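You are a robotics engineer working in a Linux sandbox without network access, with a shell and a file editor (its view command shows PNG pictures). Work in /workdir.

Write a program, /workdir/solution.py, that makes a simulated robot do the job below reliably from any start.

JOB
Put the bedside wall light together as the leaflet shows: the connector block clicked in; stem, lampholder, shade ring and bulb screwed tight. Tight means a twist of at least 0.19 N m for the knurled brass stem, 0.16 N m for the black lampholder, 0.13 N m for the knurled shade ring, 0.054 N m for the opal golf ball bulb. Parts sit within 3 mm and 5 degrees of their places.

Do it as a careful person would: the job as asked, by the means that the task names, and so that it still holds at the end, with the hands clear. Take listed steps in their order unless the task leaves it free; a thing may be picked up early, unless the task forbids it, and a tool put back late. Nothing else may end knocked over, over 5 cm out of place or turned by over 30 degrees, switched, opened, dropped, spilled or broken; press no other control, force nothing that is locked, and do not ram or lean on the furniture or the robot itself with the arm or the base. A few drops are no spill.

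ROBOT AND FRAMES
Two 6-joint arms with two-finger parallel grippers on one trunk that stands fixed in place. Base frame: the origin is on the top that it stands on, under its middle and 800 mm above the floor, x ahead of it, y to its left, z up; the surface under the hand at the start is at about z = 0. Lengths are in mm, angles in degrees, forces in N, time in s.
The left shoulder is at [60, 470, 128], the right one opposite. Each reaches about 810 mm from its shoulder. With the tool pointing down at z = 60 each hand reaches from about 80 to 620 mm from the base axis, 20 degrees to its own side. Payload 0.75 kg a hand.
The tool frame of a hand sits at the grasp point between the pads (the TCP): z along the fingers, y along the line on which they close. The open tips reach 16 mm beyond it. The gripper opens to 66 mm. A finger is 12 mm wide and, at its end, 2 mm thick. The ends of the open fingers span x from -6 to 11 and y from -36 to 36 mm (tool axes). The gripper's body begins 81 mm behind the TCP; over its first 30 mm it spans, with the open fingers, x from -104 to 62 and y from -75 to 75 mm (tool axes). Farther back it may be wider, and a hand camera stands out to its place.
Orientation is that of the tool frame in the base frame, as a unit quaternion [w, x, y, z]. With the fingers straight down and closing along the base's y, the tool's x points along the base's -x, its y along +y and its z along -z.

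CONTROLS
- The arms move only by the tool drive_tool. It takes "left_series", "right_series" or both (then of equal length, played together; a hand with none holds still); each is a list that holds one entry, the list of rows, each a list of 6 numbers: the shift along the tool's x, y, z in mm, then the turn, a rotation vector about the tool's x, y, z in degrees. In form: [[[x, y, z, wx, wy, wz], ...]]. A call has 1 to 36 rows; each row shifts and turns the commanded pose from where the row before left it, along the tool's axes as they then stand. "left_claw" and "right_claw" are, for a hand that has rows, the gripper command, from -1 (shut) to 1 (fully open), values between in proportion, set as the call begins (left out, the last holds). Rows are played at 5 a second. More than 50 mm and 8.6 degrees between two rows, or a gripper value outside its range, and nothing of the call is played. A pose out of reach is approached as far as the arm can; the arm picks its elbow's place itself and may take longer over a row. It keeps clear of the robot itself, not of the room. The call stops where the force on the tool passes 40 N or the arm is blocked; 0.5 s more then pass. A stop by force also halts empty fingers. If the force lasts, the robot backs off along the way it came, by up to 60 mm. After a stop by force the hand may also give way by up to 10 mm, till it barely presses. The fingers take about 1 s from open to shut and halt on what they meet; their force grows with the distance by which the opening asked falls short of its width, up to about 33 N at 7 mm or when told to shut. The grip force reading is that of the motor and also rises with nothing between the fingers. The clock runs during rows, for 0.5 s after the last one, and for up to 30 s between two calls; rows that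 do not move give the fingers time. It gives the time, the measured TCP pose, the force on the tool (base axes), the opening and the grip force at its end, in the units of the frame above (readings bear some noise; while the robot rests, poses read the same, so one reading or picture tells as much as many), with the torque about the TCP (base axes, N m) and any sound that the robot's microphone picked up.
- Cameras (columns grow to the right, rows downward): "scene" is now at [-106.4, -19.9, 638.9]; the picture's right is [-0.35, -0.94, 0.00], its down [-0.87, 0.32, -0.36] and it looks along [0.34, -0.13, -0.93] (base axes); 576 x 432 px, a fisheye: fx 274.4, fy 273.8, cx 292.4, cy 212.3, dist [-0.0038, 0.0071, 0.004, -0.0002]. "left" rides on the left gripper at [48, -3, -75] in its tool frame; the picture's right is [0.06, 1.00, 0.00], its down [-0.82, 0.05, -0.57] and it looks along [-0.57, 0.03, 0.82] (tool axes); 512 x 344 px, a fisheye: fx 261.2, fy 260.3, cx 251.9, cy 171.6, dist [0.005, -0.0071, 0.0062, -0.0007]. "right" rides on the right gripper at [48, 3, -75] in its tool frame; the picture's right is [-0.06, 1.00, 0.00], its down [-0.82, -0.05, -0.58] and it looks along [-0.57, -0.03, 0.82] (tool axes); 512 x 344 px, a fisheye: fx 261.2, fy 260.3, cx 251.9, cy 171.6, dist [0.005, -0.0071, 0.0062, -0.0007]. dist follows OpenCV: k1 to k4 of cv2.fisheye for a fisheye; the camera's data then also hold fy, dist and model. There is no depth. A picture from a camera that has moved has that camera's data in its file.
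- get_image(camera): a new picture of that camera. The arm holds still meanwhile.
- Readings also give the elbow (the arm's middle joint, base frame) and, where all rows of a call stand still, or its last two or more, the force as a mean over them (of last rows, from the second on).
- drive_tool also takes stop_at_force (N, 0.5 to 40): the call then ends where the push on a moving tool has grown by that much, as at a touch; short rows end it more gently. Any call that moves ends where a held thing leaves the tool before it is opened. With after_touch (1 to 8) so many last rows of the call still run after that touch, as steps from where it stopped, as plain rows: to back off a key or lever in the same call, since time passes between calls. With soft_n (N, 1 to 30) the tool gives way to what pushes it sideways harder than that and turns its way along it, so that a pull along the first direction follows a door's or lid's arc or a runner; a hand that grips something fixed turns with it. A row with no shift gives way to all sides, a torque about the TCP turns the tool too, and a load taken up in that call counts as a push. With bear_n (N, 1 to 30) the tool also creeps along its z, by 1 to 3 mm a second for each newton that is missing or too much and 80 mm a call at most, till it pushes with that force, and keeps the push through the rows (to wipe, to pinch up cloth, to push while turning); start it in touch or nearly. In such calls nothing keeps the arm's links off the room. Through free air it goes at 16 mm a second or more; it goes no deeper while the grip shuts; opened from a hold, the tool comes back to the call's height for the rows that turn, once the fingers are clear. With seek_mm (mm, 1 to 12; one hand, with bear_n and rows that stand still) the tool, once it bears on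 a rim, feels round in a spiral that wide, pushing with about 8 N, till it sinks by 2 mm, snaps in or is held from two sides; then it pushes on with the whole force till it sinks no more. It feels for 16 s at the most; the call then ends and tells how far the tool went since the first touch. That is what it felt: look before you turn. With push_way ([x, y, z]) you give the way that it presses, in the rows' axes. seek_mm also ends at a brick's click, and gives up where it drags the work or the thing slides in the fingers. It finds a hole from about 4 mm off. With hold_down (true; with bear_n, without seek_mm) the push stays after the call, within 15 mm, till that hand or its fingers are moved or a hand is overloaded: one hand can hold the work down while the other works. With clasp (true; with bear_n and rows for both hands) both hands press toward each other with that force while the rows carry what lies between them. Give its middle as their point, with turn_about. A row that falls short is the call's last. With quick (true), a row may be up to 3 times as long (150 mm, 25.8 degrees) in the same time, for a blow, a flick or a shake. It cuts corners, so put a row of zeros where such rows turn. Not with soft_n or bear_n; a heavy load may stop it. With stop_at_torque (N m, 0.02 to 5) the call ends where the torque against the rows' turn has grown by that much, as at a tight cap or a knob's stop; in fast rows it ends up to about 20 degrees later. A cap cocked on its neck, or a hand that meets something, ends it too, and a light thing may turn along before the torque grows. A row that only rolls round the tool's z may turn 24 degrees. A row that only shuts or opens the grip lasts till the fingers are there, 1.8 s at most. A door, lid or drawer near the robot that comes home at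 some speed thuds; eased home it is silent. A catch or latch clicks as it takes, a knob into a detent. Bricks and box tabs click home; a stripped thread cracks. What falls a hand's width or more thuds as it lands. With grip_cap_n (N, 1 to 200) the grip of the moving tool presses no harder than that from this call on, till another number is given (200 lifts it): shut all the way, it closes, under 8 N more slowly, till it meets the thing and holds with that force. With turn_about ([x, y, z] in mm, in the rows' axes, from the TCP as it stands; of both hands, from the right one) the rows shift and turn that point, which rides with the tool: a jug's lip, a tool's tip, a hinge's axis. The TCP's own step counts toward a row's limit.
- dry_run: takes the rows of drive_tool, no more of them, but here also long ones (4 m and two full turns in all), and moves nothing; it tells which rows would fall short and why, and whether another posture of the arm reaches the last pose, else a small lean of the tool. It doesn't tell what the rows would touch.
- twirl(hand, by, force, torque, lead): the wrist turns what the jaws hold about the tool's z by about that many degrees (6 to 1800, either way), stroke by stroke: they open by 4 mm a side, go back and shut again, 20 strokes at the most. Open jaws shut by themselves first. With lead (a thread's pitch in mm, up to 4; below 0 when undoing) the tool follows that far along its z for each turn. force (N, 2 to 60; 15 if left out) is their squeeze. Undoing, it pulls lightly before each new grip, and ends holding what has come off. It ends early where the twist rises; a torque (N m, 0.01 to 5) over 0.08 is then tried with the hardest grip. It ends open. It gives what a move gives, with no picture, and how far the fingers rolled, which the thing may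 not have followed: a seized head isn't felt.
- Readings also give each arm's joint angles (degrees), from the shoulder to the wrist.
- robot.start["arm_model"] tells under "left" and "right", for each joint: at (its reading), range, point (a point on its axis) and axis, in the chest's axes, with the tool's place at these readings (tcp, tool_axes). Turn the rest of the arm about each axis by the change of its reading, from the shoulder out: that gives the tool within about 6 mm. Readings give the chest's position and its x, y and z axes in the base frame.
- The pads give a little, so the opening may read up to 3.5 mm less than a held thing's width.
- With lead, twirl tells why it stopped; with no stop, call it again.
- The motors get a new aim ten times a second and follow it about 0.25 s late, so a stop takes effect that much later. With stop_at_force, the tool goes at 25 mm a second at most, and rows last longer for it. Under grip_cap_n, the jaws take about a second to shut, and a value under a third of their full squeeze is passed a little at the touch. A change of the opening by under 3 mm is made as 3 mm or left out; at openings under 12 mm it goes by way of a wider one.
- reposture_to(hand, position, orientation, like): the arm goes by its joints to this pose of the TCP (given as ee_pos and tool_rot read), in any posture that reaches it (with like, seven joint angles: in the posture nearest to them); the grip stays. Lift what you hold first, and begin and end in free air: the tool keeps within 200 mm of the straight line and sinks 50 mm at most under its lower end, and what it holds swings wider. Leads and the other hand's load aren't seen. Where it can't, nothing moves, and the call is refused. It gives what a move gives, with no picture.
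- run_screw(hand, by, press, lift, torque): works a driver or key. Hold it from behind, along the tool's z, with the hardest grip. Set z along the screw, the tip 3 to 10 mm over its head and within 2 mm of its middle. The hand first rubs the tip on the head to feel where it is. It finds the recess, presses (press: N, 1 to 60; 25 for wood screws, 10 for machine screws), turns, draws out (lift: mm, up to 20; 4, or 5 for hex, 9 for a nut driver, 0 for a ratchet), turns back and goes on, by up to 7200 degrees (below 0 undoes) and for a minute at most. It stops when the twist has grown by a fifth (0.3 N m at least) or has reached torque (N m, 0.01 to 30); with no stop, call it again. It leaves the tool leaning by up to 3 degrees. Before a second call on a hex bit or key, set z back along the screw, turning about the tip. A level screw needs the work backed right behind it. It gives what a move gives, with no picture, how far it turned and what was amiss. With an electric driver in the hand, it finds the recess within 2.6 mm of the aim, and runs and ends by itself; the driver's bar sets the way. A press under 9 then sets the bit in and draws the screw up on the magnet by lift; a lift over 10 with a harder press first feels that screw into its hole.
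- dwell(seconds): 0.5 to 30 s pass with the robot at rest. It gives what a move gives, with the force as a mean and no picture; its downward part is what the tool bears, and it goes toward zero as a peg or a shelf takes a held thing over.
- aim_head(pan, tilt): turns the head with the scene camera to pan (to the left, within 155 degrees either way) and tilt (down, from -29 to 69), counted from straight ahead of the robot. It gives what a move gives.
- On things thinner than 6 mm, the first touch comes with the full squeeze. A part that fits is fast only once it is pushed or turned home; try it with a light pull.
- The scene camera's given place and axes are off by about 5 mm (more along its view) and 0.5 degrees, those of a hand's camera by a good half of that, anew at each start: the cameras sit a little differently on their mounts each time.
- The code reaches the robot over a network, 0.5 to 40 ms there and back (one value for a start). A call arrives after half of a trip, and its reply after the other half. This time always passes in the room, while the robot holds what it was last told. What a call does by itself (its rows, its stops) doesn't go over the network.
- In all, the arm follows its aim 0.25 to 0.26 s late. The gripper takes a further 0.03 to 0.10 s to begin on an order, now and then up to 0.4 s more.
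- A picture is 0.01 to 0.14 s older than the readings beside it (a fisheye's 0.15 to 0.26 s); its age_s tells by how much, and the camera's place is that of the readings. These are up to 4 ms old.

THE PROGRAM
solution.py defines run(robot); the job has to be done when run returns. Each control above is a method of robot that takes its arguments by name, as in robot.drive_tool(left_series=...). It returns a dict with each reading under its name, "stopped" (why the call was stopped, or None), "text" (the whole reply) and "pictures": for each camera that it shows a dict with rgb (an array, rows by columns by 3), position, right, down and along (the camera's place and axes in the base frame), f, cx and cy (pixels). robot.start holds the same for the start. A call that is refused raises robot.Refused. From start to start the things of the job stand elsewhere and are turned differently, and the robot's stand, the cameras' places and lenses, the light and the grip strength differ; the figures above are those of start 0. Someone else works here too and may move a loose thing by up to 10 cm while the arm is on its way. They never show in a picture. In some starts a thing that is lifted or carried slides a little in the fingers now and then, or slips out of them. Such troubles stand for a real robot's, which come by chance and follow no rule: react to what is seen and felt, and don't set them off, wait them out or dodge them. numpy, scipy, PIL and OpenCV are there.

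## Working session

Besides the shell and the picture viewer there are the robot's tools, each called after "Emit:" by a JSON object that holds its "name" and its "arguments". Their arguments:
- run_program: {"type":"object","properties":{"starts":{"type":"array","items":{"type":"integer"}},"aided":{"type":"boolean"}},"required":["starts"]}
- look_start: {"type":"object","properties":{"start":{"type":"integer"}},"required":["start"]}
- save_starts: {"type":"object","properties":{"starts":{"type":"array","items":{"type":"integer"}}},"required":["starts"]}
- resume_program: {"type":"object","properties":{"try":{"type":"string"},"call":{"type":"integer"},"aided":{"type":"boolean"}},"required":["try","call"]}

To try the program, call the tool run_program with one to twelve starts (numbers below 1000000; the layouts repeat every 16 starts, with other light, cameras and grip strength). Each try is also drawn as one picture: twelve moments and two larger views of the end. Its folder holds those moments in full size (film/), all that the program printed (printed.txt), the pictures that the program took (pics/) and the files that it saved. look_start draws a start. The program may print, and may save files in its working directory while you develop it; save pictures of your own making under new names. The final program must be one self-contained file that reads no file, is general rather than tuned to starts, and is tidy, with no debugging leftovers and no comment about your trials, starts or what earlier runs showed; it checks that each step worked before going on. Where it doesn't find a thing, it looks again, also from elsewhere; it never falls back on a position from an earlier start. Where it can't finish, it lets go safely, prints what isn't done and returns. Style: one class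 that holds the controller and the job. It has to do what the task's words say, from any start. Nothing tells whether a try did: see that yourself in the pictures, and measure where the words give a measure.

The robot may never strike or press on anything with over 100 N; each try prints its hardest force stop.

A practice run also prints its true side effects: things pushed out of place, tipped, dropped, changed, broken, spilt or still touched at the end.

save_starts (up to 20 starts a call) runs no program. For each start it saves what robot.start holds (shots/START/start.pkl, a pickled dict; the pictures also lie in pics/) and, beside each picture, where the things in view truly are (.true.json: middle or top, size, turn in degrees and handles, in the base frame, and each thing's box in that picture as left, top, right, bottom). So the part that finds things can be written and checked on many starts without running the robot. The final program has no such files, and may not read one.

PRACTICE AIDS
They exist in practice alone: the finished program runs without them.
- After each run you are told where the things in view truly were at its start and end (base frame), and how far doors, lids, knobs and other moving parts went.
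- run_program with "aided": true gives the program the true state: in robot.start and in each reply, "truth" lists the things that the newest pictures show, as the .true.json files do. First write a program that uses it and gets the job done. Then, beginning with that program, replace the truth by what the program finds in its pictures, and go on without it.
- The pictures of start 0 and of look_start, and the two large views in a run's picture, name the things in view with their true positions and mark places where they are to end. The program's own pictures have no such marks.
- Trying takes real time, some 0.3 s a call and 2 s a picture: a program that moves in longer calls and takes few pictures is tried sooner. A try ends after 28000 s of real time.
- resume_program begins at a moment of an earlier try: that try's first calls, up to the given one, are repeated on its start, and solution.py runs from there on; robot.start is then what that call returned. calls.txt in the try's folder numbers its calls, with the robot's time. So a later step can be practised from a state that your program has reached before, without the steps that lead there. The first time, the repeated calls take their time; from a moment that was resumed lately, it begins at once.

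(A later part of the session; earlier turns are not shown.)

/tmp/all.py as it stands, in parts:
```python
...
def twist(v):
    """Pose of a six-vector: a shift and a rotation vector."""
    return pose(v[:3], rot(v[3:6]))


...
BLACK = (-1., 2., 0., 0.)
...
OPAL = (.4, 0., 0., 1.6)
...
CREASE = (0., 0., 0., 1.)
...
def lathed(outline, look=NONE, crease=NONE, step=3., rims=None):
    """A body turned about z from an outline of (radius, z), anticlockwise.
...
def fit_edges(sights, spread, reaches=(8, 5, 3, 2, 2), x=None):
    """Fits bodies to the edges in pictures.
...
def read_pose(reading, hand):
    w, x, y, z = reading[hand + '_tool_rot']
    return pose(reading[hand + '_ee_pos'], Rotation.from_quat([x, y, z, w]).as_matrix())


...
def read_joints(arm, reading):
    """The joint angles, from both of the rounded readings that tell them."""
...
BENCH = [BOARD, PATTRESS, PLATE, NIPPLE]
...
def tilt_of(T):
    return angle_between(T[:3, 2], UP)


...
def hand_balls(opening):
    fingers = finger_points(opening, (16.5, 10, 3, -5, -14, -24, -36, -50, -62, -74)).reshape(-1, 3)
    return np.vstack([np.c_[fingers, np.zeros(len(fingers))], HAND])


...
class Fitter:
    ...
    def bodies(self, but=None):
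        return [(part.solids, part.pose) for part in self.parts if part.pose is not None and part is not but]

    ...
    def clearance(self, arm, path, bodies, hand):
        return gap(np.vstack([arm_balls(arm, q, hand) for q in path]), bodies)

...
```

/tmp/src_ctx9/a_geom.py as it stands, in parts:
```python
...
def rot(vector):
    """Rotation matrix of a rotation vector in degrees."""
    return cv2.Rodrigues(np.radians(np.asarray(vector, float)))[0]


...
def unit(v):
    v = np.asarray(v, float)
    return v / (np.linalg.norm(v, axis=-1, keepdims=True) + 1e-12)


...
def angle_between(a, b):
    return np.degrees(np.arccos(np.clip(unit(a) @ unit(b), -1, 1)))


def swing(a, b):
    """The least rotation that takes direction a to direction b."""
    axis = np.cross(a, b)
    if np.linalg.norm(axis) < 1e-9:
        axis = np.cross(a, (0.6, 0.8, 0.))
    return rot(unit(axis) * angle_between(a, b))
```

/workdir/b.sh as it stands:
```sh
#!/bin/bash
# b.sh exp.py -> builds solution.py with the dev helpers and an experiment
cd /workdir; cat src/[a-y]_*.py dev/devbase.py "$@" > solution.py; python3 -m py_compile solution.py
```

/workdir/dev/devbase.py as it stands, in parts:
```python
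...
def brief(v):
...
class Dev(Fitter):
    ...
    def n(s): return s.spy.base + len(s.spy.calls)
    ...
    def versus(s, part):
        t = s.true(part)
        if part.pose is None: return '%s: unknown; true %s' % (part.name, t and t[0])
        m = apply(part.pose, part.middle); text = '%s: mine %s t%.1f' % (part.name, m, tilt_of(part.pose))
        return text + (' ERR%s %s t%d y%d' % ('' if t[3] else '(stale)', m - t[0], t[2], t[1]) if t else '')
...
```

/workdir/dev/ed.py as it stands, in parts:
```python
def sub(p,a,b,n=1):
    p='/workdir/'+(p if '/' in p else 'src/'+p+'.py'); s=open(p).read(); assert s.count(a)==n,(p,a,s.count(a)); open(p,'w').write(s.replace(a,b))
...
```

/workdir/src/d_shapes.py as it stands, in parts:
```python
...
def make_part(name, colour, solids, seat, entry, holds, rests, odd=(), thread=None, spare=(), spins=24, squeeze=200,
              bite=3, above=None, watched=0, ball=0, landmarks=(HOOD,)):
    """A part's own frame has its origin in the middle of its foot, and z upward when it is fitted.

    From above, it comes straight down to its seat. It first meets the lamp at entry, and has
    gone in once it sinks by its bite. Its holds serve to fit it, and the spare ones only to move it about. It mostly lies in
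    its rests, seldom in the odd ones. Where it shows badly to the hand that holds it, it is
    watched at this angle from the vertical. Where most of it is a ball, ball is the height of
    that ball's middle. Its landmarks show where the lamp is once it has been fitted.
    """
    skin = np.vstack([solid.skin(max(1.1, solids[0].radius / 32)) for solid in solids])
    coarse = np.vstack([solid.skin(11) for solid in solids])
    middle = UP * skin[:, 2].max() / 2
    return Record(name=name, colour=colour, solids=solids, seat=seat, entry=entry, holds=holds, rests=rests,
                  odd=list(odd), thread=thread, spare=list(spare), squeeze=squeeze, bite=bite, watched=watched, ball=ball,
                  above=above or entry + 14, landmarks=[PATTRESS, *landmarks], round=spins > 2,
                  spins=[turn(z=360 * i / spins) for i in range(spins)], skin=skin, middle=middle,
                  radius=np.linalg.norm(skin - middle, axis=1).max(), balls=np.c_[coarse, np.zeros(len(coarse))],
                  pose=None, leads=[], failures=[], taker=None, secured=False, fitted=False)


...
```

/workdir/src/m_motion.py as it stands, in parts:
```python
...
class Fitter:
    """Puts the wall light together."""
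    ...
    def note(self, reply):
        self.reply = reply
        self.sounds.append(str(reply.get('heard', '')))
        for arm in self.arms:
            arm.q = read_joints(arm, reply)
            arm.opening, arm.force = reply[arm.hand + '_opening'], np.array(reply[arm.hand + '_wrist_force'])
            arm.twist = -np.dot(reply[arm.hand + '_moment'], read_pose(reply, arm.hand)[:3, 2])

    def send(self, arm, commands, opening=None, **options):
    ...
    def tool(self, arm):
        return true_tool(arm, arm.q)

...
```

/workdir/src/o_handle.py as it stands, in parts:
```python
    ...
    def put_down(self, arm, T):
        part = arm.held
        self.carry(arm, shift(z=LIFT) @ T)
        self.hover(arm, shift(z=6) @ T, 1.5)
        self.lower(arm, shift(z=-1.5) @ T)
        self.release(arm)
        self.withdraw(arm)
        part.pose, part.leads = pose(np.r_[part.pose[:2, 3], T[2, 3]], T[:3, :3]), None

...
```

```bash
cd /workdir && cat src/g_search.py src/n_look.py
```

```text
# --------------------------------------------------------------- searching

TABLE_TONES = np.array([.42, .15, .12])


def on_board(x, y, margin=0.):
    return (np.abs(x) < 140 - margin) & (np.abs(y) < 360 - margin)


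def floor_pixels(picture, centre, half, spacing, height):
    """The pixels of a grid on a level plane; half counts its steps to each side of the centre."""
    x, y = np.mgrid[-half[0]:half[0] + 1, -half[1]:half[1] + 1] * spacing
    return project(picture, apply(inv(picture.pose), np.dstack([x + centre[0], y + centre[1], 0 * x + height])))


def cast(points, eye, centre, half, spacing, height):
    """The shape that a body covers on that grid, as seen from the eye."""
    points, half = points[points[:, 2] < eye[2] - 20], np.array(half)
    at = eye[:2] + (points[:, :2] - eye[:2]) * (eye[2] - height) / (eye[2] - points[:, 2:])
    at = np.rint((at - centre) / spacing).astype(int) + half
    shape = np.zeros(2 * half + 1, np.uint8)
    shape[tuple(at[np.all((at >= 0) & (at <= 2 * half), 1)].T)] = 1
    return cv2.morphologyEx(shape, cv2.MORPH_CLOSE, np.ones((3, 3), np.uint8))


def mat_tones(picture):
    """The tones of the mat, the least red thing on the board; where it is out of sight, the table tells them."""
    x, y = np.mgrid[-200:141:8, -560:381:8].reshape(2, -1)
    mat, table = on_board(x, y, 8) & ((np.abs(x) > 60) | (np.abs(y) > 95)), ~on_board(x, y, -20)
    pixels = project(picture, apply(inv(picture.pose), np.c_[x, y, MAT_TOP * mat]))
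    tones, seen = sample(picture.tones, pixels), shown(picture, pixels)
    if np.sum(mat & seen) < 150 and np.any(table & seen):
        return np.median(tones[table & seen], 0) - TABLE_TONES
    tones = tones[mat & seen if np.any(mat & seen) else mat]
    return np.median(tones[np.abs(tones[:, 1] - np.sort(tones[:, 1])[len(tones) // 4]) < .03], 0)


def tint_of(picture, colour):
    """How much each pixel looks like the colour, from -1 to 1; zero where the robot hides it."""
    limits = np.array(colour.limits, np.float32)
    sums = (picture.tones - np.float32(mat_tones(picture))) @ limits[:, :3].T + limits[:, 3]
    return np.clip(sums.min(-1), -1, 1) * (picture.hidden == 0)


def tint_view(picture, part, tint, known, *grid):
    """The tint on a level grid, but for what the known points cover."""
    pixels = floor_pixels(picture, *grid)
    view = sample(tint, pixels) * shown(picture, pixels)
    if part.colour is RUDDY:
        view = cv2.morphologyEx(view, cv2.MORPH_CLOSE, np.ones((int(8 / grid[2]) | 1,) * 2, np.uint8))
    covered = cv2.dilate(cast(known, picture.pose[:3, 3], *grid), None, iterations=round(2.5 / grid[2]))
    return np.where(covered > 0, np.minimum(view, 0), view)


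def patches(picture, part, tint, known, centre, half):
    """The middles and half widths of the patches of the part's colour that are about large enough."""
    spacing, height = 2.5, 24
    half = (np.array(half) / spacing).astype(int)
    view = np.uint8(tint_view(picture, part, tint, known, centre, half, spacing, height) > 0)
    stats = cv2.connectedComponentsWithStats(cv2.morphologyEx(view, cv2.MORPH_OPEN, np.ones((3, 3), np.uint8)))[2][1:]
    return [(np.r_[centre + spacing * (box[1::-1] + box[3:1:-1] / 2 - half), height], spacing * box[2:4].max() / 2)
            for box in stats if .2 < box[4] * (spacing / part.radius) ** 2 < 20 and box[2:4].max() * spacing < 260]


def slopes_of(image):
    return np.dstack(np.gradient(cv2.GaussianBlur(image, (0, 0), 1.2)))


def poses_on(picture, part, tint, known, centre, ground, reach):
    """The poses near the centre, best first, in which the part fills a patch of its colour to its outline."""
    spacing, height, eye = np.clip(part.radius / 20, 1.2, 3), ground + 12, picture.pose[:3, 3]
    half, steps = int((1.6 * part.radius + 6) / spacing), int(reach / spacing)
    grid = centre, [half + steps] * 2, spacing, height
    view, pixels = np.maximum(tint_view(picture, part, tint, known, *grid), -.4), floor_pixels(picture, *grid)
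    slopes = slopes_of(sample(picture.tones, pixels) @ np.float32(part.colour.look[:3]))
    slopes *= (shown(picture, pixels) / (np.linalg.norm(slopes, axis=-1) + .015))[..., None]
    found = []
    for rest in part.rests + part.odd:
        yaws = range(0, 360, 15) if any(rest) else range(0, 180, 6)
        for yaw in [0] if part.round and rest[1] % 180 == 0 else yaws:
            T = resting(part, rest, yaw, *centre, ground)
            body = np.float32(cast(apply(T, part.skin), eye, centre, [half] * 2, spacing, height))
            rim, outline = cv2.dilate(body, None, iterations=int(5 / spacing) + 1) - body, slopes_of(body)
            fills = (cv2.matchTemplate(view, body / (body.sum() + 1), cv2.TM_CCORR)
                     - cv2.matchTemplate(np.maximum(view, 0), rim / (rim.sum() + 1), cv2.TM_CCORR))
            outline /= np.linalg.norm(outline, axis=-1).sum() + 1
            scores = .35 * fills + .65 * cv2.matchTemplate(slopes, outline, cv2.TM_CCORR)
            at = np.array(np.unravel_index(np.argmax(scores), scores.shape))
            found.append(Record(score=scores.max(), rest=rest, yaw=yaw, pose=shift(*(at - steps) * spacing) @ T))
    return sorted(found, key=lambda f: -f.score)


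def fit_part(part, pictures, T, spread, others, reaches=(5, 3, 2, 2), pivot=None):
    """Fits a part's pose, which is near T, to pictures; others are the bodies that may hide it."""
    pivot = apply(T, part.middle) if pivot is None else pivot

    def sight(i, picture):
        view, slip = inv(picture.pose), slice(6 + 3 * i, 9 + 3 * i)
        return (picture, part.solids, lambda x: view @ shift(*x[slip]) @ nudged(T, pivot, x),
                [(solids, view @ place) for solids, place in others])

    slips = [.4] * 3 * len(pictures) if len(pictures) > 1 else []
    fit = fit_edges([sight(*numbered) for numbered in enumerate(pictures)], np.r_[spread, slips], reaches)
    fit.pose = nudged(T, pivot, fit.x)
    return fit


def reaimed(part, pictures, fit, others, widest):
    """A ball fits whichever way its part points, so other ways are tried, up to the widest angle from the fit's."""
    ball, fits = apply(fit.pose, part.ball * UP), []
    for angle in range(17, widest + 1, 17) if part.ball and len(pictures) > 1 else ():
        for way in np.linspace(0, 360, int(21 * np.sin(np.radians(angle))) + 1, False):
            T = nudged(fit.pose, ball, np.r_[0, 0, 0, fit.pose[:3, :3] @ rot((0, 0, way))[:, 0] * angle])
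            fits.append(fit_part(part, pictures, T, (1, 1, 1, 20, 20, 20), others, (14, 9, 5, 3, 2), ball))
    return max([fit] + fits, key=lambda f: f.merit + 8 * (f is fit))


def fit_held(part, pictures, grip, others):
    """Fits a held part's pose in the tool's frame: near where it was, or else where it has slid to."""
    if part.watched:
        pivot, fit = PINCH, fit_part(part, pictures, grip, (1.5, 1, 1.5, 3, 4, 2), others, (8, 5, 3, 2, 2), PINCH)
    else:
        pivot, fit = None, fit_part(part, pictures, grip, (.8, .3, .15, .4, 1, .5), others, (3, 2, 2))
    if fit.share < .8:
        spread = (3, 1, 3, 3, 6, 2) if part.watched else (3, .5, 3, 1, 6, 1)
        slid = max((fit_part(part, pictures, nudged(grip, PINCH, x), spread, others, (7, 5, 3, 2, 2), pivot)
                    for x in SLIDES), key=lambda f: f.support)
        if slid.share > fit.share + .15 and slid.support > fit.support + 4:
            fit = slid
    return reaimed(part, pictures, fit, others, 34 if fit.share > .55 else 180)


def search(picture, part, known, others, grounds, near=None):
    """The places where the picture seems to show the part, best first: anywhere, or near a point.

    known holds points of other things of its colour, others are the bodies that may hide
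    it, and grounds(x, y) is the height of what it would lie on.
    """
    tint, eye, found = tint_of(picture, part.colour), picture.pose[:3, 3], []
    if near is None:
        places = patches(picture, part, tint, known, (-10, -90), (185, 470))
    else:
        places = patches(picture, part, tint, known, near[:2], [part.radius + 110] * 2)
        places = [(near, part.radius)] + [place for place in places if np.linalg.norm(place[0] - near) > 25]
    for point, extent in places:
        for ground in (COVER_TOP, PLATE_TOP, MAT_TOP, 0):
            middle = (eye + (point - eye) * (eye[2] - ground - 12) / (eye[2] - point[2]))[:2]
            if grounds(*middle) >= ground:
                break
        close = np.linalg.norm(eye - point) < 400
        guesses, fits = poses_on(picture, part, tint, known, middle, ground, 14 + max(0, extent - part.radius / 2)), []
        for guess in guesses:
            taken = [f.guess for f in fits if f.guess.rest == guess.rest]
            if guess.score > max(.2, guesses[0].score - .2) and len(taken) < 3 \
                    and all(abs(wrap(guess.yaw - other.yaw, 360 if part.round else 180)) > 40 for other in taken):
                spread = LOOSELY if close else (4, 4, 1, 2, 2, 10)
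                fit = fit_part(part, [picture], guess.pose, spread, others, (6, 4, 3, 2) if close else (2, 1.5))
                fit.guess, fit.score = guess, (fit.share + guess.score) / 2
                fit.score -= (guess.rest in part.odd) * (.04 if close else .25)
                fits.append(fit)
        found += sorted(fits, key=lambda f: -f.score)[:1]
    return sorted(found, key=lambda f: -f.score)


def find_pattress(picture):
    """The likeliest pose of the bench in the base's frame, by the redness of oak, mat and table."""
    picture.pose, centre, spacing = picture.given, (330, 0), 4
    view = sample(picture.tones[..., 1], floor_pixels(picture, centre, (85, 130), spacing, 28))
    view = np.clip(view - np.median(view), -.3, .3)
    x, y = np.mgrid[-30:31, -42:43] * spacing
    found = []
    for yaw in range(-45, 46, 3):
        u, v, _ = np.abs(np.dstack([x, y, 0 * x]) @ rot((0, 0, yaw))).transpose(2, 0, 1)
        shape = .37 * ((u < 45) & (v < 80)) - .22 * ((u < 23) & (v < 55))
        scores = cv2.matchTemplate(view, np.float32(shape), cv2.TM_CCOEFF_NORMED)
        at = np.array(np.unravel_index(np.argmax(scores), scores.shape))
        found.append((scores.max(), yaw, *(centre + spacing * (at - (55, 88)))))
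    _, yaw, x, y = max(found)
    T = shift(x, y) @ turn(z=yaw)
    fit = fit_edges([(picture, BENCH[:3], lambda x: inv(picture.pose) @ T @ twist(x), ())],
                    (8, 8, .5, .1, .1, 3), (6, 4, 3, 2, 2))
    return T @ shift(*fit.x[:2]) @ turn(z=fit.x[5]) if fit.share > .5 else None


def clip_contrast(picture, side):
    """How clearly two clips show on one half of the plate, as a list that is empty where they are hidden."""
    total = 0.
    for y in CLIPS:
        pixels = floor_pixels(picture, (0, side * y), (10, 8), .5, PLATE_TOP + 1)
        if not shown(picture, pixels).all():
            return []
        across = sample(picture.tones[..., 0], pixels).mean(0)
        total += np.ptp(across - np.linspace(across[0], across[-1], len(across)))
    return [total]

    # -------------------------------------------------------------- seeing

    def aim_head(self, pan, tilt):
        self.note(self.robot.aim_head(pan=pan, tilt=tilt))
        self.note(self.robot.dwell(seconds=.5))

    def overview(self):
        """A picture from the head, with the arms out of its way."""
        for arm in self.arms:
            self.park(arm)
        picture = develop(self.robot.get_image(camera='scene')['pictures']['scene'])
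        picture.pose = self.arms[0].base @ picture.given
        for arm in self.arms:
            hide_balls(picture, arm_balls(arm, arm.q, hand_balls(66)))
        if self.scenery:
            view = inv(picture.pose)
            others = [(solids, view @ T) for solids, T in self.bodies()]
            fit = fit_edges([(picture, BENCH[:3], lambda x: view @ twist(x), others)], (6, 6, 6, .5, .5, 1), (4, 3, 2, 2))
            picture.pose = inv(twist(fit.x)) @ picture.pose
        return picture

    def snap(self, arm):
        """A picture from a hand, with the place that it was taken from."""
        picture = develop(self.robot.get_image(camera=arm.hand)['pictures'][arm.hand])
        picture.arm, picture.q = arm, backward(arm, picture.given @ inv(arm.mount))
        hide_fingers(picture, true_mount(arm), arm.opening)
        if arm.held:
            arm.held.pose = true_tool(arm, picture.q) @ arm.grip
        sight_lamp(arm, picture, self.landmarks, self.bodies() + [(FIXTURES, np.eye(4))])
        return picture

    def viewpoint(self, arm, point, distance, yaws=range(-180, 180, 30), tilts=(0, 15, 30, 45), unlike=(),
                  across=False, slope=None):
        """The handiest free posture in which the hand's camera sees the point past the fingers, or None.

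        unlike holds the places of earlier views that this one is to differ from; across asks
        for a low view across the pattress, in which the lamp stands out against the mat; slope
        is the wanted angle between the view and the vertical.
        """
        toward = heading(apply(arm.base, arm.shoulder) - point)
        hand, bodies, choices = hand_balls(66), self.obstacles(arm), []
        for yaw, tilt, lean in product(yaws, tilts, (0, -30, 30)):
            T = turn(z=toward + lean) @ turn(y=tilt) @ turn(z=yaw - toward - lean) @ pose(R=DOWN)
            T[:3, 3] = point - apply(T @ arm.mount, distance * unit((0, -.35, 1)))
            q, eye = motor_angles(arm, T), apply(T, arm.mount[:3, 3])
            if slack(arm, q) > 3:
                alike = sum(max(0, 45 - angle_between(eye - point, place - point)) for place in unlike)
                awkward = tilt / 12 + abs(q[5] - arm.q[5]) / 70 + abs(q[3]) / 40
                sideways = min(.8, abs(eye[0] - point[0]) / (eye[2] - point[2])) if across else -abs(lean) / 30
                steep = 0 if slope is None else abs(angle_between(eye - point, UP) - slope)
                choices.append((awkward + alike / 4 + steep / 3 - 10 * sideways, len(choices), q, eye))
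        screens = [body for body in bodies if gap(np.r_[point, 0][None], [body]) > 18 and hasattr(body[0][0], 'edges')]
        for _, _, q, eye in sorted(choices):
            if self.clearance(arm, [q], bodies, hand) > 15 \
                    and in_sight(point[None] - eye, [(solids, shift(*-eye) @ T) for solids, T in screens])[0]:
                return q
        return None

    def look_at(self, point, distance, arm=None, first=None, **options):
        """A picture of a point from the given arm, or else from the first or the nearest one that can take it."""
        nearest = sorted(self.arms, key=lambda a: (a is not first, np.linalg.norm(apply(a.base, a.shoulder) - point)
                                                   + 120 * a.parked))
        for scale, arm in product((1, 1.25, 1.6), [arm] if arm else nearest):
            q = self.viewpoint(arm, np.array(point, float), scale * distance, **options)
            if q is not None:
                self.travel(arm, q)
                return self.snap(arm)
        return None

    def find_bench(self):
        """Draws the arms in, and finds the pattress on its board with the head's camera."""
        for arm in self.arms:
            demand(self.follow(arm, [np.r_[arm.q[0], arm.home[1:5], arm.q[5]]], 1.3, opening=66), 'an arm is blocked')
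        for pan, tilt in ((0, 60), (-25, 55), (25, 55), (0, 45)):
            self.aim_head(pan, tilt)
            bench = find_pattress(self.overview())
            if bench is not None:
                break
        demand(bench is not None, 'the pattress is nowhere to be seen')
        for arm in self.arms:
            arm.base = inv(bench)
        self.scenery = KEEP_OUT + [(BENCH + FIXTURES, np.eye(4))]

    def learn_arms(self):
        """Looks at the pattress from several sides, which tells how each arm differs from its readings."""
        clips = {-1: [0], 1: [0]}
        for arm in self.arms[::-1]:
            views = [(0, (15, 30, 45)), (-70, (0, 10, 20, 35)), (70, (30, 40)), (140, (10, 25, 40)), (30, (45, 35)),
                     (90, (0, 10, 20, 35)), (-30, (40, 50)), (-110, (20, 35)), (110, (45, 55)), (50, (15, 25))]
            for yaw, tilts in views:
                picture = self.look_at((0, 0, PLATE_TOP), 190, arm, yaws=[-arm.side * yaw], tilts=tilts)
                for side in clips if picture and len(arm.sightings) > 1 else ():
                    clips[side] += clip_contrast(picture, side)
                if len(arm.sightings) >= 6:
                    break
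            demand(len(arm.sightings) >= 4, f'the {arm.hand} hand can not make out the pattress')
        self.block.seat[1, 3] *= max(clips, key=lambda side: np.mean(clips[side]))
        self.landmarks = BENCH[1:]

    def track_lamp(self, arm):
        """Makes sure that the arm has seen the lamp since it was last touched."""
        for count, yaws in enumerate((range(-180, 180, 30), (60, 90, 120), (-60, -90, -120), (-30, 0, 30))):
            if not arm.sighted and self.shade.fitted and count % 2 == 0:
                self.look_at((0, 0, 140), 140, arm, yaws=yaws, slope=25)
            if not arm.sighted:
                self.look_at((0, 55 * arm.side, 32), 170, arm, yaws=yaws, tilts=(15, 30, 45, 60))
            if arm.sighted:
                return
            loosen(arm, 2.5)
        raise RuntimeError('the pattress can not be made out')

    def touched(self):
        for arm in self.arms:
            if arm.sightings:
                loosen(arm, 1.5)

    def ground(self, x, y):
        """The height of what a thing at x, y would lie on."""
        if self.cover.fitted and abs(x) < 28 and abs(y) < 60:
            return COVER_TOP
        return PLATE_TOP if abs(x) < 42 and abs(y) < 77 else MAT_TOP * on_board(x, y)

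    def search(self, picture, part, near=None, settled=None):
        """Where a picture seems to show a part; settled are the parts whose poses are to be trusted."""
        settled = [p for p in (self.parts if settled is None else settled) if p is not part and p.pose is not None]
        known = [NIPPLE.skin(1.5)] + [apply(p.pose, p.skin) for p in settled if p.colour is part.colour]
        others = [(p.solids, p.pose) for p in settled] + [([PATTRESS], np.eye(4))]
        return [fit for fit in search(picture, part, np.vstack(known), others, self.ground, near)
                if gap(move_balls(fit.pose, part.balls), TOOLS) > -8]

    def survey(self):
        """Looks where the loose parts lie; one that doesn't show keeps the place where it was last seen."""
        picture, settled = self.overview(), [part for part in self.parts if part.fitted]
        for large in (True, False):
            loose = [part for part in self.parts if not part.fitted and (part.radius > 50) == large]
            finds = [(fit, part) for part in loose for fit in self.search(picture, part, settled=settled)]
            for part in loose:
                part.leads = []
            for fit, part in sorted(finds, key=lambda find: -find[0].score):
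                middle = apply(fit.pose, part.middle)
                if fit.score > .35 and all(np.linalg.norm(middle - apply(p.pose, p.middle)) > 22 for p in settled):
                    part.leads.append(middle)
                    if len(part.leads) == 1 and fit.score > .56:
                        part.pose = fit.pose
                        settled.append(part)

    def screens(self, part):
        return self.bodies(part) + [([PATTRESS], np.eye(4))]

    def fit_part(self, part, pictures, T, spread, reaches=(5, 3, 2, 2)):
        return fit_part(part, pictures, T, spread, self.screens(part), reaches)

    def locate(self, part, near):
        """Looks for a part near a point from two sides, and measures its pose; tells whether it is there."""
        distance, pictures = 125 + part.radius, []
        for _ in range(4):
            picture = self.look_at(near, distance, unlike=[picture.pose[:3, 3] for picture in pictures],
                                   first=part.taker)
            finds = self.search(picture, part, near) if picture else []
            guesses = [fit.pose for fit in finds[:2] if fit.score > .45]
            if part.pose is not None and picture and np.linalg.norm(apply(part.pose, part.middle) - near) < 20:
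                guesses += [fit.pose for fit in [self.fit_part(part, [picture], part.pose, LOOSELY)] if fit.share > .5]
            if not guesses:
                return False
            pictures, near = pictures[-1:] + [picture], apply(guesses[0], part.middle)
            fit = max((self.fit_part(part, pictures, T, LOOSELY) for T in guesses), key=lambda f: f.merit)
            fit = self.steadied(part, pictures, reaimed(part, pictures, fit, self.screens(part), 180))
            if fit.share > .55 and fit.support > 12 * len(pictures):
                part.pose, near = squared(part, fit.pose), apply(fit.pose, part.middle)
                if len(pictures) == 2:
                    self.measure_neighbours(part, pictures)
                    return True
        return False

    def steadied(self, part, pictures, fit):
        """The fit, or that of the part stood level on a face, where that is about as good."""
        up, middle = fit.pose[2, :3], apply(fit.pose, part.middle)
        face = max([sign * axis for sign in (1, -1) for axis in np.eye(3)[2 * part.round:]], key=up.dot)
        T = nudged(fit.pose, middle, np.r_[0, 0, 0, rot_vector(swing(fit.pose[:3, :3] @ face, UP))])
        drop = underside(part, T) - self.ground(*middle[:2])
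        if angle_between(up, face) > 15 or abs(drop) > 4:
            return fit
        level = self.fit_part(part, pictures, shift(z=-drop) @ T, (3, 3, .4, .01, .01, 5), (3, 2, 2))
        return level if level.share > fit.share - .05 else fit

    def measure_neighbours(self, part, pictures):
        for other in self.parts:
            if other is not part and not other.fitted and other.pose is not None \
                    and np.linalg.norm(other.pose[:3, 3] - part.pose[:3, 3]) < part.radius + other.radius + 50:
                fit = self.fit_part(other, pictures, other.pose, (4, 4, 2, 3, 3, 8), (6, 4, 3, 2))
                if fit.share > .55 and fit.support > 25:
                    other.pose = fit.pose

    def find(self, part):
        """Finds a part: where it was left, else where the head sees it, else by going over the bench."""
        if part.leads is None and self.locate(part, apply(part.pose, part.middle)):
            return
        self.survey()
        places = part.leads[:3] + ([] if part.pose is None else [apply(part.pose, part.middle)])
        for i, near in enumerate(places):
            if all(np.linalg.norm(near - earlier) > 40 for earlier in places[:i]) and self.locate(part, near):
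                return
        part.pose = None
        if self.inspect(part):
            return
        for y, x in product((-470, -320, -160, 0, 160, 310), (70, -90)):
            picture = self.look_at((x, y, 20), 250)
            for fit in self.search(picture, part)[:2] if picture else ():
                if fit.score > .5 and self.locate(part, apply(fit.pose, part.middle)):
                    return
        raise RuntimeError('it is nowhere to be seen')

    def look_on(self, arm):
        """A picture of what one hand holds from the other hand, which stays where it is if it is out already."""
        part, other = arm.held, self.other(arm)
        picture = self.snap(other) if not other.parked else \
            self.look_at(part.pose[:3, 3], 125 + part.radius, other, tilts=(20, 35, 50, 65), slope=part.watched)
        demand(picture, 'the other hand can not watch it')
        hide_fingers(picture, inv(self.tool(arm)) @ picture.pose, arm.opening, 4)
        return picture

    def measure_held(self, arm, watched=False):
        """Finds how the held part sits in the fingers; the shade, which they show edge-on, only when watched."""
        part, fit = arm.held, None
        part.pose = self.tool(arm) @ arm.grip
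        pictures = ([] if part is self.shade else [self.snap(arm)]) + ([self.look_on(arm)] if watched else [])
        if pictures:
            view = inv(self.tool(arm))
            fit = fit_held(part, [altered(picture, pose=view @ picture.pose) for picture in pictures], arm.grip,
                           [(solids, view @ T) for solids, T in self.bodies(part)])
            demand(fit.share > .25 or fit.count < 12, 'it has slid in the fingers')
            swung = angle_between(fit.pose[:3, 2], arm.grip[:3, 2])
            part.pose, arm.grip = inv(view) @ fit.pose, fit.pose
            demand(swung < 28, 'it has swung round in the fingers')
        return fit
```

```bash
cd /workdir && cat dev/devbase.py
```

```text
import pickle, time, traceback, base64, zlib, sys
np.set_printoptions(precision=1, suppress=True, linewidth=250, floatmode='fixed')
CHECKPOINT = None
class Spy:
    def __init__(s, robot):
        s.r = robot; s.start = robot.start; s.Refused = robot.Refused; s.calls = []; s.truth = {}; s.fresh = set(); s.see(robot.start); s.base = 0; s.dev = None
    def see(s, r):
        t = r.get('truth') or []
        t = t['things'] if isinstance(t, dict) else t
        if t and r.get('pictures'): s.fresh = {x['name'] for x in t}
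        for x in t: s.truth[x['name']] = x
    def __getattr__(s, name):
        def call(**k):
            try: r = getattr(s.r, name)(**k)
            except s.Refused as e:
                s.dev.say('REFUSED', name, e); s.calls.append((name, k, {'refused': str(e)})); raise
            s.see(r)
            if name == 'get_image': s.last = r['pictures'][k['camera']]
            s.calls.append((name, k, {a: b for a, b in r.items() if a not in ('pictures', 'truth')}))
            if r.get('stopped') or r.get('heard'): s.dev.say('!!', r.get('stopped'), '|', r.get('heard'))
            return r
        return call
    def true(s, word):
        return ([v for k, v in s.truth.items() if k.endswith(word)] + [None])[0]
WORD = {'brass cover': 'cover', 'lampholder': 'black lampholder', 'shade ring': 'ring', 'shade': 'dish shade'}
def brief(v):
    if isinstance(v, np.ndarray) and v.shape == (4, 4): return '<%s t%.1f h%.0f>' % (v[:3, 3], tilt_of(v), heading(v[:3, 2] if 10 < tilt_of(v) < 170 else v[:3, 0]))
    if isinstance(v, Record):
        if hasattr(v, 'side'): return v.hand
        if hasattr(v, 'name'): return v.name
        if hasattr(v, 'share'): return 'fit(%.2f of %d x%s%s)' % (v.share, v.count, v.x[:6], ' score %.2f' % v.score if hasattr(v, 'score') else '')
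        if hasattr(v, 'final'): return 'move(%s %s tilt %d w %d final %s %s -> %s)' % (v.part.name, v.arm.hand, v.hold.tilt, v.hold.width, v.final, brief(v.start), brief(v.end))
        return 'rec'
    if isinstance(v, (float, np.floating)): return '%.1f' % v
    if isinstance(v, (tuple, list)): return '(' + ','.join(brief(x) for x in v[:4]) + ')'
    return str(v)[:80]
LOGGED = 'make_room find_bench learn_arms track_lamp survey locate find measure_held watch choose_move confirm pick carry hover lower release withdraw put_down insert press click_in stroke tighten regrip reach_thread screw install inspect recover fit park shut'.split()
LOGGED += [n for n in 'finish examine'.split() if hasattr(Fitter, n)]
class Dev(Fitter):
    def __init__(s, robot):
        s.spy = Spy(robot); s.spy.dev = s; s.pics = []; s.out = open('log.txt', 'w'); s.depth = 0; s.marks = {}; s.t0 = time.process_time()
        if CHECKPOINT:
            c = pickle.loads(zlib.decompress(base64.b64decode(CHECKPOINT))); now = robot.start; s.spy.start = c['start']; Fitter.__init__(s, s.spy); s.spy.base = c['n']; s.spy.truth = dict(c['truth'], **s.spy.truth)
            for a, d in zip(s.arms, c['arms']): vars(a).update(d); a.held = a.held and [p for p in s.parts if p.name == a.held][0]
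            for p, d in zip(s.parts, c['parts']): vars(p).update(d)
            s.parts[0].seat[1, 3] = c['clip']; s.scenery = KEEP_OUT + [(BENCH + FIXTURES, np.eye(4))]; s.landmarks = ([BENCH[1:]] + [p.landmarks for p in s.parts if p.fitted])[-1]; [vars(p).update(pose=p.seat) for p in s.parts if p.fitted and p.thread]; s.note(now); s.resumed = True
        else: Fitter.__init__(s, s.spy); s.resumed = False
        for name in LOGGED:
            if hasattr(s, name): setattr(s, name, s.wrap(name, getattr(s, name)))
    def n(s): return s.spy.base + len(s.spy.calls)
    fails = 5
    def recover(s, move):
        s.fails -= 1; Fitter.recover(s, move)
        if s.fails <= 0: s.mark('stop'); raise RuntimeError('dev: too many setbacks')
    def say(s, *a): print('%4d %4.0f' % (s.n(), s.reply['time']), ' ' * s.depth + ' '.join(str(x) for x in a), file=s.out, flush=True)
    def mark(s, tag):
        start = dict(s.spy.start); start['pictures'] = {k: dict(v, rgb=v['rgb'][:8, :8]) for k, v in start['pictures'].items()}
        s.marks[s.n()] = dict(tag=tag, n=s.n(), start=start, truth=dict(s.spy.truth), clip=s.parts[0].seat[1, 3],
                              arms=[dict(vars(a), held=a.held and a.held.name) for a in s.arms], parts=[{k: getattr(p, k) for k in ('pose', 'leads', 'fitted', 'secured')} for p in s.parts])
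        s.marks[s.n()] = pickle.loads(pickle.dumps(s.marks[s.n()])); s.say('== MARK', tag)
    def wrap(s, name, f):
        def g(*a, **k):
            if name == 'park' and a[0].parked: return f(*a, **k)
            if name in ('find', 'inspect'): s.mark(name + ' ' + a[0].name)
            big = name in ('find_bench learn_arms locate find pick put_down insert click_in screw install inspect recover fit reach_thread track_lamp'.split())
            if big: s.say('>', name, *[brief(x) for x in a])
            s.depth += 1; t = time.process_time()
            try: r = f(*a, **k)
            except RuntimeError as e:
                s.depth -= 1
                if not hasattr(e, 'told'): e.told = 1; s.say('XX', name, e, *[s.state(x) for x in a if hasattr(x, 'side')])
                raise
            s.depth -= 1; extra = [s.state(x) for x in a if hasattr(x, 'side')] if name not in ('park', 'track_lamp') else []
            if name in ('locate', 'inspect', 'confirm', 'regrip'): extra += [s.versus(x) for x in a if hasattr(x, 'name')]
            if name in ('measure_held', 'watch'): extra = [s.versus(a[0].held), 'grip', brief(a[0].grip)]
            if name == 'survey': extra = ['\n' + ' ' * 14 + s.versus(p) + ' leads %d' % len(p.leads or ()) for p in s.parts if not p.fitted]
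            if name == 'learn_arms': extra = ['\n   %s %d %s' % (x.hand, len(x.sightings), x.faults) for x in s.arms] + ['clip', s.parts[0].seat[1, 3]]
            if name == 'find_bench': extra = [brief(inv(s.arms[0].base))]
            t = time.process_time() - t
            s.say('<' if big else '-', name, '' if r is None else brief(r), *extra, 'cpu %.0f' % t if t > 3 else ''); return r
        return g
    def bench(s):
        t = s.spy.true('pattress')
        return t and shift(*t['centre'][:2]) @ turn(z=wrap(t['yaw'] + 90, 180))
    def true(s, part):
        t = s.spy.true(WORD.get(part.name, part.name))
        return t and s.bench() is not None and (apply(inv(s.bench()), t['centre']), t['yaw'], t['tilt'], t['name'] in s.spy.fresh)
    def versus(s, part):
        t = s.true(part)
        if part.pose is None: return '%s: unknown; true %s' % (part.name, t and t[0])
        m = apply(part.pose, part.middle); text = '%s: mine %s t%.1f' % (part.name, m, tilt_of(part.pose))
        return text + (' ERR%s %s t%d y%d' % ('' if t[3] else '(stale)', m - t[0], t[2], t[1]) if t else '')
    def state(s, arm):
        T = s.tool(arm); extra = ''
        if arm.held: H = T @ arm.grip; extra = ' foot %s t%.1f' % (H[:3, 3], tilt_of(H))
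        return '[%s %s t%.0f r%.0f%s o%.1f F%s tw%.2f]' % (arm.hand[0], T[:3, 3], 180 - tilt_of(T), arm.sense * arm.q[5], extra, arm.opening, arm.force, arm.twist)
    def keep(s, p, arm):
        s.pics.append(Record(png=cv2.imencode('.png', s.spy.last['rgb'])[1], data={k: v for k, v in s.spy.last.items() if k != 'rgb'}, n=s.n(), hand=arm.hand if arm else 'scene', pose=p.pose,
                             hidden=cv2.imencode('.png', p.hidden)[1], poses={x.name: x.pose for x in s.parts}, truth=dict(s.spy.truth), fresh=set(s.spy.fresh), fitted=[x.name for x in s.parts if x.fitted],
                             **(dict(q=p.q, opening=arm.opening, mount=true_mount(arm), held=arm.held and arm.held.name, grip=arm.grip, sighted=arm.sighted, sightings=len(arm.sightings)) if arm else {})))
    def snap(s, arm):
        k = len(arm.sightings); p = Fitter.snap(s, arm); s.keep(p, arm)
        s.say('. snap', arm.hand, p.pose[:3, 3], 'SIGHT' if len(arm.sightings) > k else '', 'sd', np.round(np.sqrt(np.diag(arm.doubt)[12:14]), 1), arm.faults[12:14], arm.sighted); return p
    def fit_part(s, part, pictures, T, spread, *a):
        f = Fitter.fit_part(s, part, pictures, T, spread, *a)
        if spread[0] <= 2: s.say('  fit', part.name, brief(T), '->', brief(f.pose), '%.2f of %d' % (f.share, f.count))
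        return f
    def roll(s, arm, angle, pace, **k):
        r = Fitter.roll(s, arm, angle, pace, **k)
        if pace < 5: s.say('  roll to %.1f at %.1f tw %.2f' % (angle, arm.sense * arm.q[5], arm.twist))
        return r
    def send(s, arm, *a, **k):
        r = Fitter.send(s, arm, *a, **k)
        if sys._getframe(1).f_code.co_name == 'press': s.say('  push', s.state(arm))
        return r
    def overview(s):
        p = Fitter.overview(s); s.keep(p, None); return p
    def save(s): pickle.dump(dict(pics=s.pics, calls=s.spy.calls, marks=s.marks, base=s.spy.base), open('log.pkl', 'wb'))
    def find_bench(s):
        if not s.resumed: Fitter.find_bench(s)
    def learn_arms(s):
        if not s.resumed: Fitter.learn_arms(s)
    def survey(s):
        if s.resumed and not s.spy.calls and not s.marks: return
        Fitter.survey(s)
    def fit(s, part):
        if part.fitted: return
        if s.parts.index(part) >= s.upto: s.mark('stop'); raise RuntimeError('dev stop')
        Fitter.fit(s, part); s.save()
    upto = 99
def run(robot):
    d = Dev(robot)
    try: main(d)
    except Exception: d.say(traceback.format_exc()); print(traceback.format_exc()[-600:])
    d.say('cpu', time.process_time() - d.t0); d.save()
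def main(d): d.work()
```

```bash
cd /workdir && cat dev/ed.py && grep -n "\.tilt\b\|\.twist\b\|arm\.force\|tilt=" src/*.py dev/*.py | grep -v "^dev/x[0-9]" | cut -c1-190
```

```text
def sub(p,a,b,n=1):
    p='/workdir/'+(p if '/' in p else 'src/'+p+'.py'); s=open(p).read(); assert s.count(a)==n,(p,a,s.count(a)); open(p,'w').write(s.replace(a,b))
def between(p,a,b,new):
    p='/workdir/'+(p if '/' in p else 'src/'+p+'.py'); s=open(p).read(); i=s.index(a); j=s.index(b,i+1) if b else len(s); open(p,'w').write(s[:i]+new+s[j:])
src/d_shapes.py:42:                   width=width, tilt=abs(tilt), slant=0, cost=cost + abs(tilt) / 15 + rank + (tilt < 0))
src/d_shapes.py:48:    return [Record(tool=shift(z=length / 2) @ turn(x=side) @ shift(-2, 0, -10), width=length, tilt=90, slant=0, cost=10)
src/d_shapes.py:86:                  width=3, tilt=tilt, slant=.83, cost=(60 - tilt) / 2) for tilt in (58, 55, 52) for side in (-90, 90)]
src/m_motion.py:27:            arm.opening, arm.force = reply[arm.hand + '_opening'], np.array(reply[arm.hand + '_wrist_force'])
src/m_motion.py:28:            arm.twist = -np.dot(reply[arm.hand + '_moment'], read_pose(reply, arm.hand)[:3, 2])
src/n_look.py:5:        self.note(self.robot.aim_head(pan=pan, tilt=tilt))
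dev/devbase.py:34:        if hasattr(v, 'final'): return 'move(%s %s tilt %d w %d final %s %s -> %s)' % (v.part.name, v.arm.hand, v.hold.tilt, v.hold.width, v.final, brief(v.start), brief(v.
dev/devbase.py:98:        return '[%s %s t%.0f r%.0f%s o%.1f F%s tw%.2f]' % (arm.hand[0], T[:3, 3], 180 - tilt_of(T), arm.sense * arm.q[5], extra, arm.opening, arm.force, arm.twist)
dev/devbase.py:112:        if pace < 5: s.say('  roll to %.1f at %.1f tw %.2f' % (angle, arm.sense * arm.q[5], arm.twist))
dev/e1.py:6:    r = b.upd(robot.aim_head(pan=0, tilt=55)); print(r['text'], r['pictures'].keys())
dev/x_bulb.py:9:        d.say('PROBE', way, t, 'free' if free else 'stop', 'roll %.1f tw %.2f' % (arm.sense * arm.q[5], arm.twist)); return free
```

```bash
cd /workdir && grep -n "\.force\|\.twist" dev/dry.py dev/lib.py dev/replay.py dev/x_drop.py | cut -c1-160; python3 - <<'E'
exec(open('/workdir/dev/ed.py').read())
sub('m_motion', """            arm.q = read_joints(arm, reply)
            arm.opening, arm.force = reply[arm.hand + '_opening'], np.array(reply[arm.hand + '_wrist_force'])
            arm.twist = -np.dot(reply[arm.hand + '_moment'], read_pose(reply, arm.hand)[:3, 2])
""", """            arm.q, arm.opening = read_joints(arm, reply), reply[arm.hand + '_opening']
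""")
sub('d_shapes', "width=width, tilt=abs(tilt), slant=0,", "width=width, slant=0,")
sub('d_shapes', "width=length, tilt=90, slant=0,", "width=length, slant=0,")
sub('d_shapes', "width=3, tilt=tilt, slant=.83,", "width=3, slant=.83,")
sub('d_shapes', """    From above, it comes straight down to its seat. It first meets the lamp at entry, and has
    gone in once it sinks by its bite. Its holds serve to fit it, and the spare ones only to move it about. It mostly lies in
    its rests, seldom in the odd ones. Where it shows badly to the hand that holds it, it is
    watched at this angle from the vertical. Where most of it is a ball, ball is the height of
    that ball's middle. Its landmarks show where the lamp is once it has been fitted.
""", """    From above, it comes straight down to its seat. It first meets the lamp at entry, and has
    gone in once it sinks by its bite. Its holds serve to fit it, and the spare ones only to
    move it about. It mostly lies in its rests, seldom in the odd ones. Where it shows badly
    to the hand that holds it, it is watched at this angle from the vertical. Where most of it
    is a ball, ball is the height of that ball's middle. Its landmarks show where the lamp is
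    once it has been fitted.
""")
sub('n_look', """        part, fit = arm.held, None
        part.pose = self.tool(arm) @ arm.grip
""", """        part = arm.held
        part.pose = self.tool(arm) @ arm.grip
""")
sub('n_look', """            demand(swung < 28, 'it has swung round in the fingers')
        return fit
""", """            demand(swung < 28, 'it has swung round in the fingers')
""")
sub('a_geom', """    return rot(unit(axis) * angle_between(a, b))



def demand""", """    return rot(unit(axis) * angle_between(a, b))


def demand""") if False else None
sub('dev/devbase.py', "v.hold.tilt, v.hold.width", "180 - tilt_of(v.hold.tool), v.hold.width")
sub('dev/devbase.py', "    def n(s): return s.spy.base + len(s.spy.calls)\n", """    def n(s): return s.spy.base + len(s.spy.calls)
    def note(s, reply):
        Fitter.note(s, reply)
        for arm in s.arms:
            arm.force = np.array(reply[arm.hand + '_wrist_force']); arm.twist = -np.dot(reply[arm.hand + '_moment'], read_pose(reply, arm.hand)[:3, 2])
""")
sub('dev/devbase.py', "def run(robot):\n    d = Dev(robot)", """_fit_held = fit_held
def fit_held(*a):
    fit_held.last = _fit_held(*a); return fit_held.last
fit_held.last = None
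def run(robot):
    d = Dev(robot)""")
sub('dev/devbase.py', "extra = [s.versus(a[0].held), 'grip', brief(a[0].grip)]", "extra = [brief(fit_held.last), s.versus(a[0].held), 'grip', brief(a[0].grip)]; fit_held.last = None")
E
cat src/*.py > /tmp/final.py; awk 'length>122 {print FILENAME": "FNR": "length}' src/*.py; awk 'length>120' src/*.py | wc -l; python3 -m pyflakes /tmp/final.py 2>&1 | head; tail -c 200 src/a_geom.py | cat -A | tail -n 8;  head -n 3 src/m_motion.py | cat -A; ./b.sh && python3 dev/dry.py 300 3
```

```text
src/b_vision.py: 63: 123
6
python3.13: No module named pyflakes
on that takes direction a to direction b."""$
    axis = np.cross(a, b)$
    if np.linalg.norm(axis) < 1e-9:$
        axis = np.cross(a, (0.6, 0.8, 0.))$
    return rot(unit(axis) * angle_between(a, b))$
$
$
$
def demand(condition, trouble):$
300 ok L0 move lampholder [ 48. 200.  31.] t102 lampL> lampL 4s minang (28, 'lampholder') [] []
301 ok L1 move lampholder [ 90. 280.  31.] t102 lampL> lampL> lampR 5s minang (8, 'lampholder') [] []
302 ok L2 move lampholder [ 87. 158.  31.] t102 lampL> lampL> lampR 6s minang (29, 'lampholder') [] []
```

```bash
cd /workdir && awk 'length>120 {print FILENAME": "FNR": "$0}' src/*.py; python3 - <<'E'
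import re
s=open('/workdir/src/a_geom.py').read().rstrip('\n')+'\n'; open('/workdir/src/a_geom.py','w').write(s)
E
cat src/*.py | python3 -c "
import sys,re
s=sys.stdin.read()
for m in re.finditer(r'\n{4,}',s): print('4+ newlines near', s[m.end():m.end()+60].split('\n')[0])
for m in re.finditer(r'[^\n]\n\n?(def |class |# -----)',s): print('tight before', s[m.start()+2:m.end()+50].strip().split('\n')[0])
"
```

```text
src/b_vision.py: 63:     return Record(middle=middle, radius=np.linalg.norm(half), distance=distance, contains=contains, edges=edges, skin=skin)
src/d_shapes.py: 67:                   odd=list(odd), thread=thread, spare=list(spare), squeeze=squeeze, bite=bite, watched=watched, ball=ball,
src/d_shapes.py: 124:                   [lathed([(14.4, 1), (21.6, 1), (21.6, 12.9), (14.4, 12.9)], BLACK, step=2, rims={3: (BLACK, CREASE)})],
src/d_shapes.py: 128:                   [lathed(globe, OPAL, step=2), lathed([(0, 0), (3.3, 0), (6.3, 3), (6.3, 19), (0, 19)], METAL, step=2)],
src/n_look.py: 19:             fit = fit_edges([(picture, BENCH[:3], lambda x: view @ twist(x), others)], (6, 6, 6, .5, .5, 1), (4, 3, 2, 2))
src/p_job.py: 193:             if not arm.parked and (arm.opening < 64 or self.clearance(arm, [arm.q], self.bodies(), hand_balls(66)) < 12):
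tight before # -------------------------------------------------------
tight before # -------------------------------------------------------
tight before def develop(data):
```

```bash
cd /workdir && python3 - <<'E'
exec(open('/workdir/dev/ed.py').read())
sub('b_vision', "    return Record(middle=middle, radius=np.linalg.norm(half), distance=distance, contains=contains, edges=edges, skin=skin)\n",
 "    return Record(middle=middle, radius=np.linalg.norm(half),\n                  distance=distance, contains=contains, edges=edges, skin=skin)\n")
sub('d_shapes', """                  odd=list(odd), thread=thread, spare=list(spare), squeeze=squeeze, bite=bite, watched=watched, ball=ball,
                  above=above or entry + 14,""", """                  odd=list(odd), thread=thread, spare=list(spare), squeeze=squeeze, bite=bite, watched=watched,
                  ball=ball, above=above or entry + 14,""")
sub('d_shapes', "(14.4, 12.9)], BLACK, step=2, rims={3: (BLACK, CREASE)})],", "(14.4, 12.9)], BLACK, step=2,\n                          rims={3: (BLACK, CREASE)})],")
sub('d_shapes', "[lathed(globe, OPAL, step=2), lathed([(0, 0)", "[lathed(globe, OPAL, step=2),\n                   lathed([(0, 0)")
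sub('n_look', "fit = fit_edges([(picture, BENCH[:3], lambda x: view @ twist(x), others)], (6, 6, 6, .5, .5, 1), (4, 3, 2, 2))", "fit = fit_edges([(picture, BENCH[:3], lambda x: view @ twist(x), others)],\n                            (6, 6, 6, .5, .5, 1), (4, 3, 2, 2))")
sub('p_job', """            if not arm.parked and (arm.opening < 64 or self.clearance(arm, [arm.q], self.bodies(), hand_balls(66)) < 12):
""", """            close = arm.opening < 64 or self.clearance(arm, [arm.q], self.bodies(), hand_balls(66)) < 12
            if close and not arm.parked:
""")
for f in ('b_vision',):
    p='/workdir/src/%s.py'%f; s=open(p).read(); open(p,'w').write('\n\n'+s.lstrip('\n'))
E
cat src/*.py | grep -n -B3 -A2 "^# -----" | cut -c1-70 | head -80; ./b.sh
```

```text
6-from scipy.spatial.distance import cdist
7-from scipy.spatial.transform import Rotation
8-
9:# ---------------------------------------------------------------- g
10-
11-UP = np.array([0., 0., 1.])
--
85-    return rot(unit(axis) * angle_between(a, b))
86-
87-
88:# -----------------------------------------------------------------
89-
90-# How an edge shows: weights of the fall, from inside to outside, o
--
227-    return seen
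228-
229-
230:# ----------------------------------------------------------------
231-
232-def develop(data):
--
368-    return np.mean(np.tanh(response(fall, edges[:, 9:]) / .3) * sh
369-
370-
371:# ----------------------------------------------------------------
372-
373-JOINTS = [0, 1, 3, 4, 5, 6]
--
564-    return [motor_angles(arm, a @ twist(change * (i + 1) / count))
565-
566-
567:# ----------------------------------------------------------------
568-
569-# The bench's frame has its origin on the table under the middle o
--
587-FIXTURES += [box((60 - x, -325 - y, MAT_TOP), (60 + x, -325 + y, 2
588-
589-
590:# ----------------------------------------------------------------
591-
592-# A colour has the look of its outline, and limits: sums that it k
--
722-    return angle_between(T[:3, 2], UP)
723-
724-
725:# ----------------------------------------------------------------
726-
727-# Sections of a finger: z, its span in x, and its span in y beyond
--
816-LOOSELY = (5, 5, 5, 7, 7, 10)
817-
818-
819:# ------------------------------------------------------------ han
820-
821-SCATTER = np.array([.25, .25, .25, .07, .07, .07])
--
881-    picture.pose = true_tool(arm, picture.q) @ true_mount(arm) @ t
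882-
883-
884:# --------------------------------------------------------------- 
885-
886-TABLE_TONES = np.array([.42, .15, .12])
```

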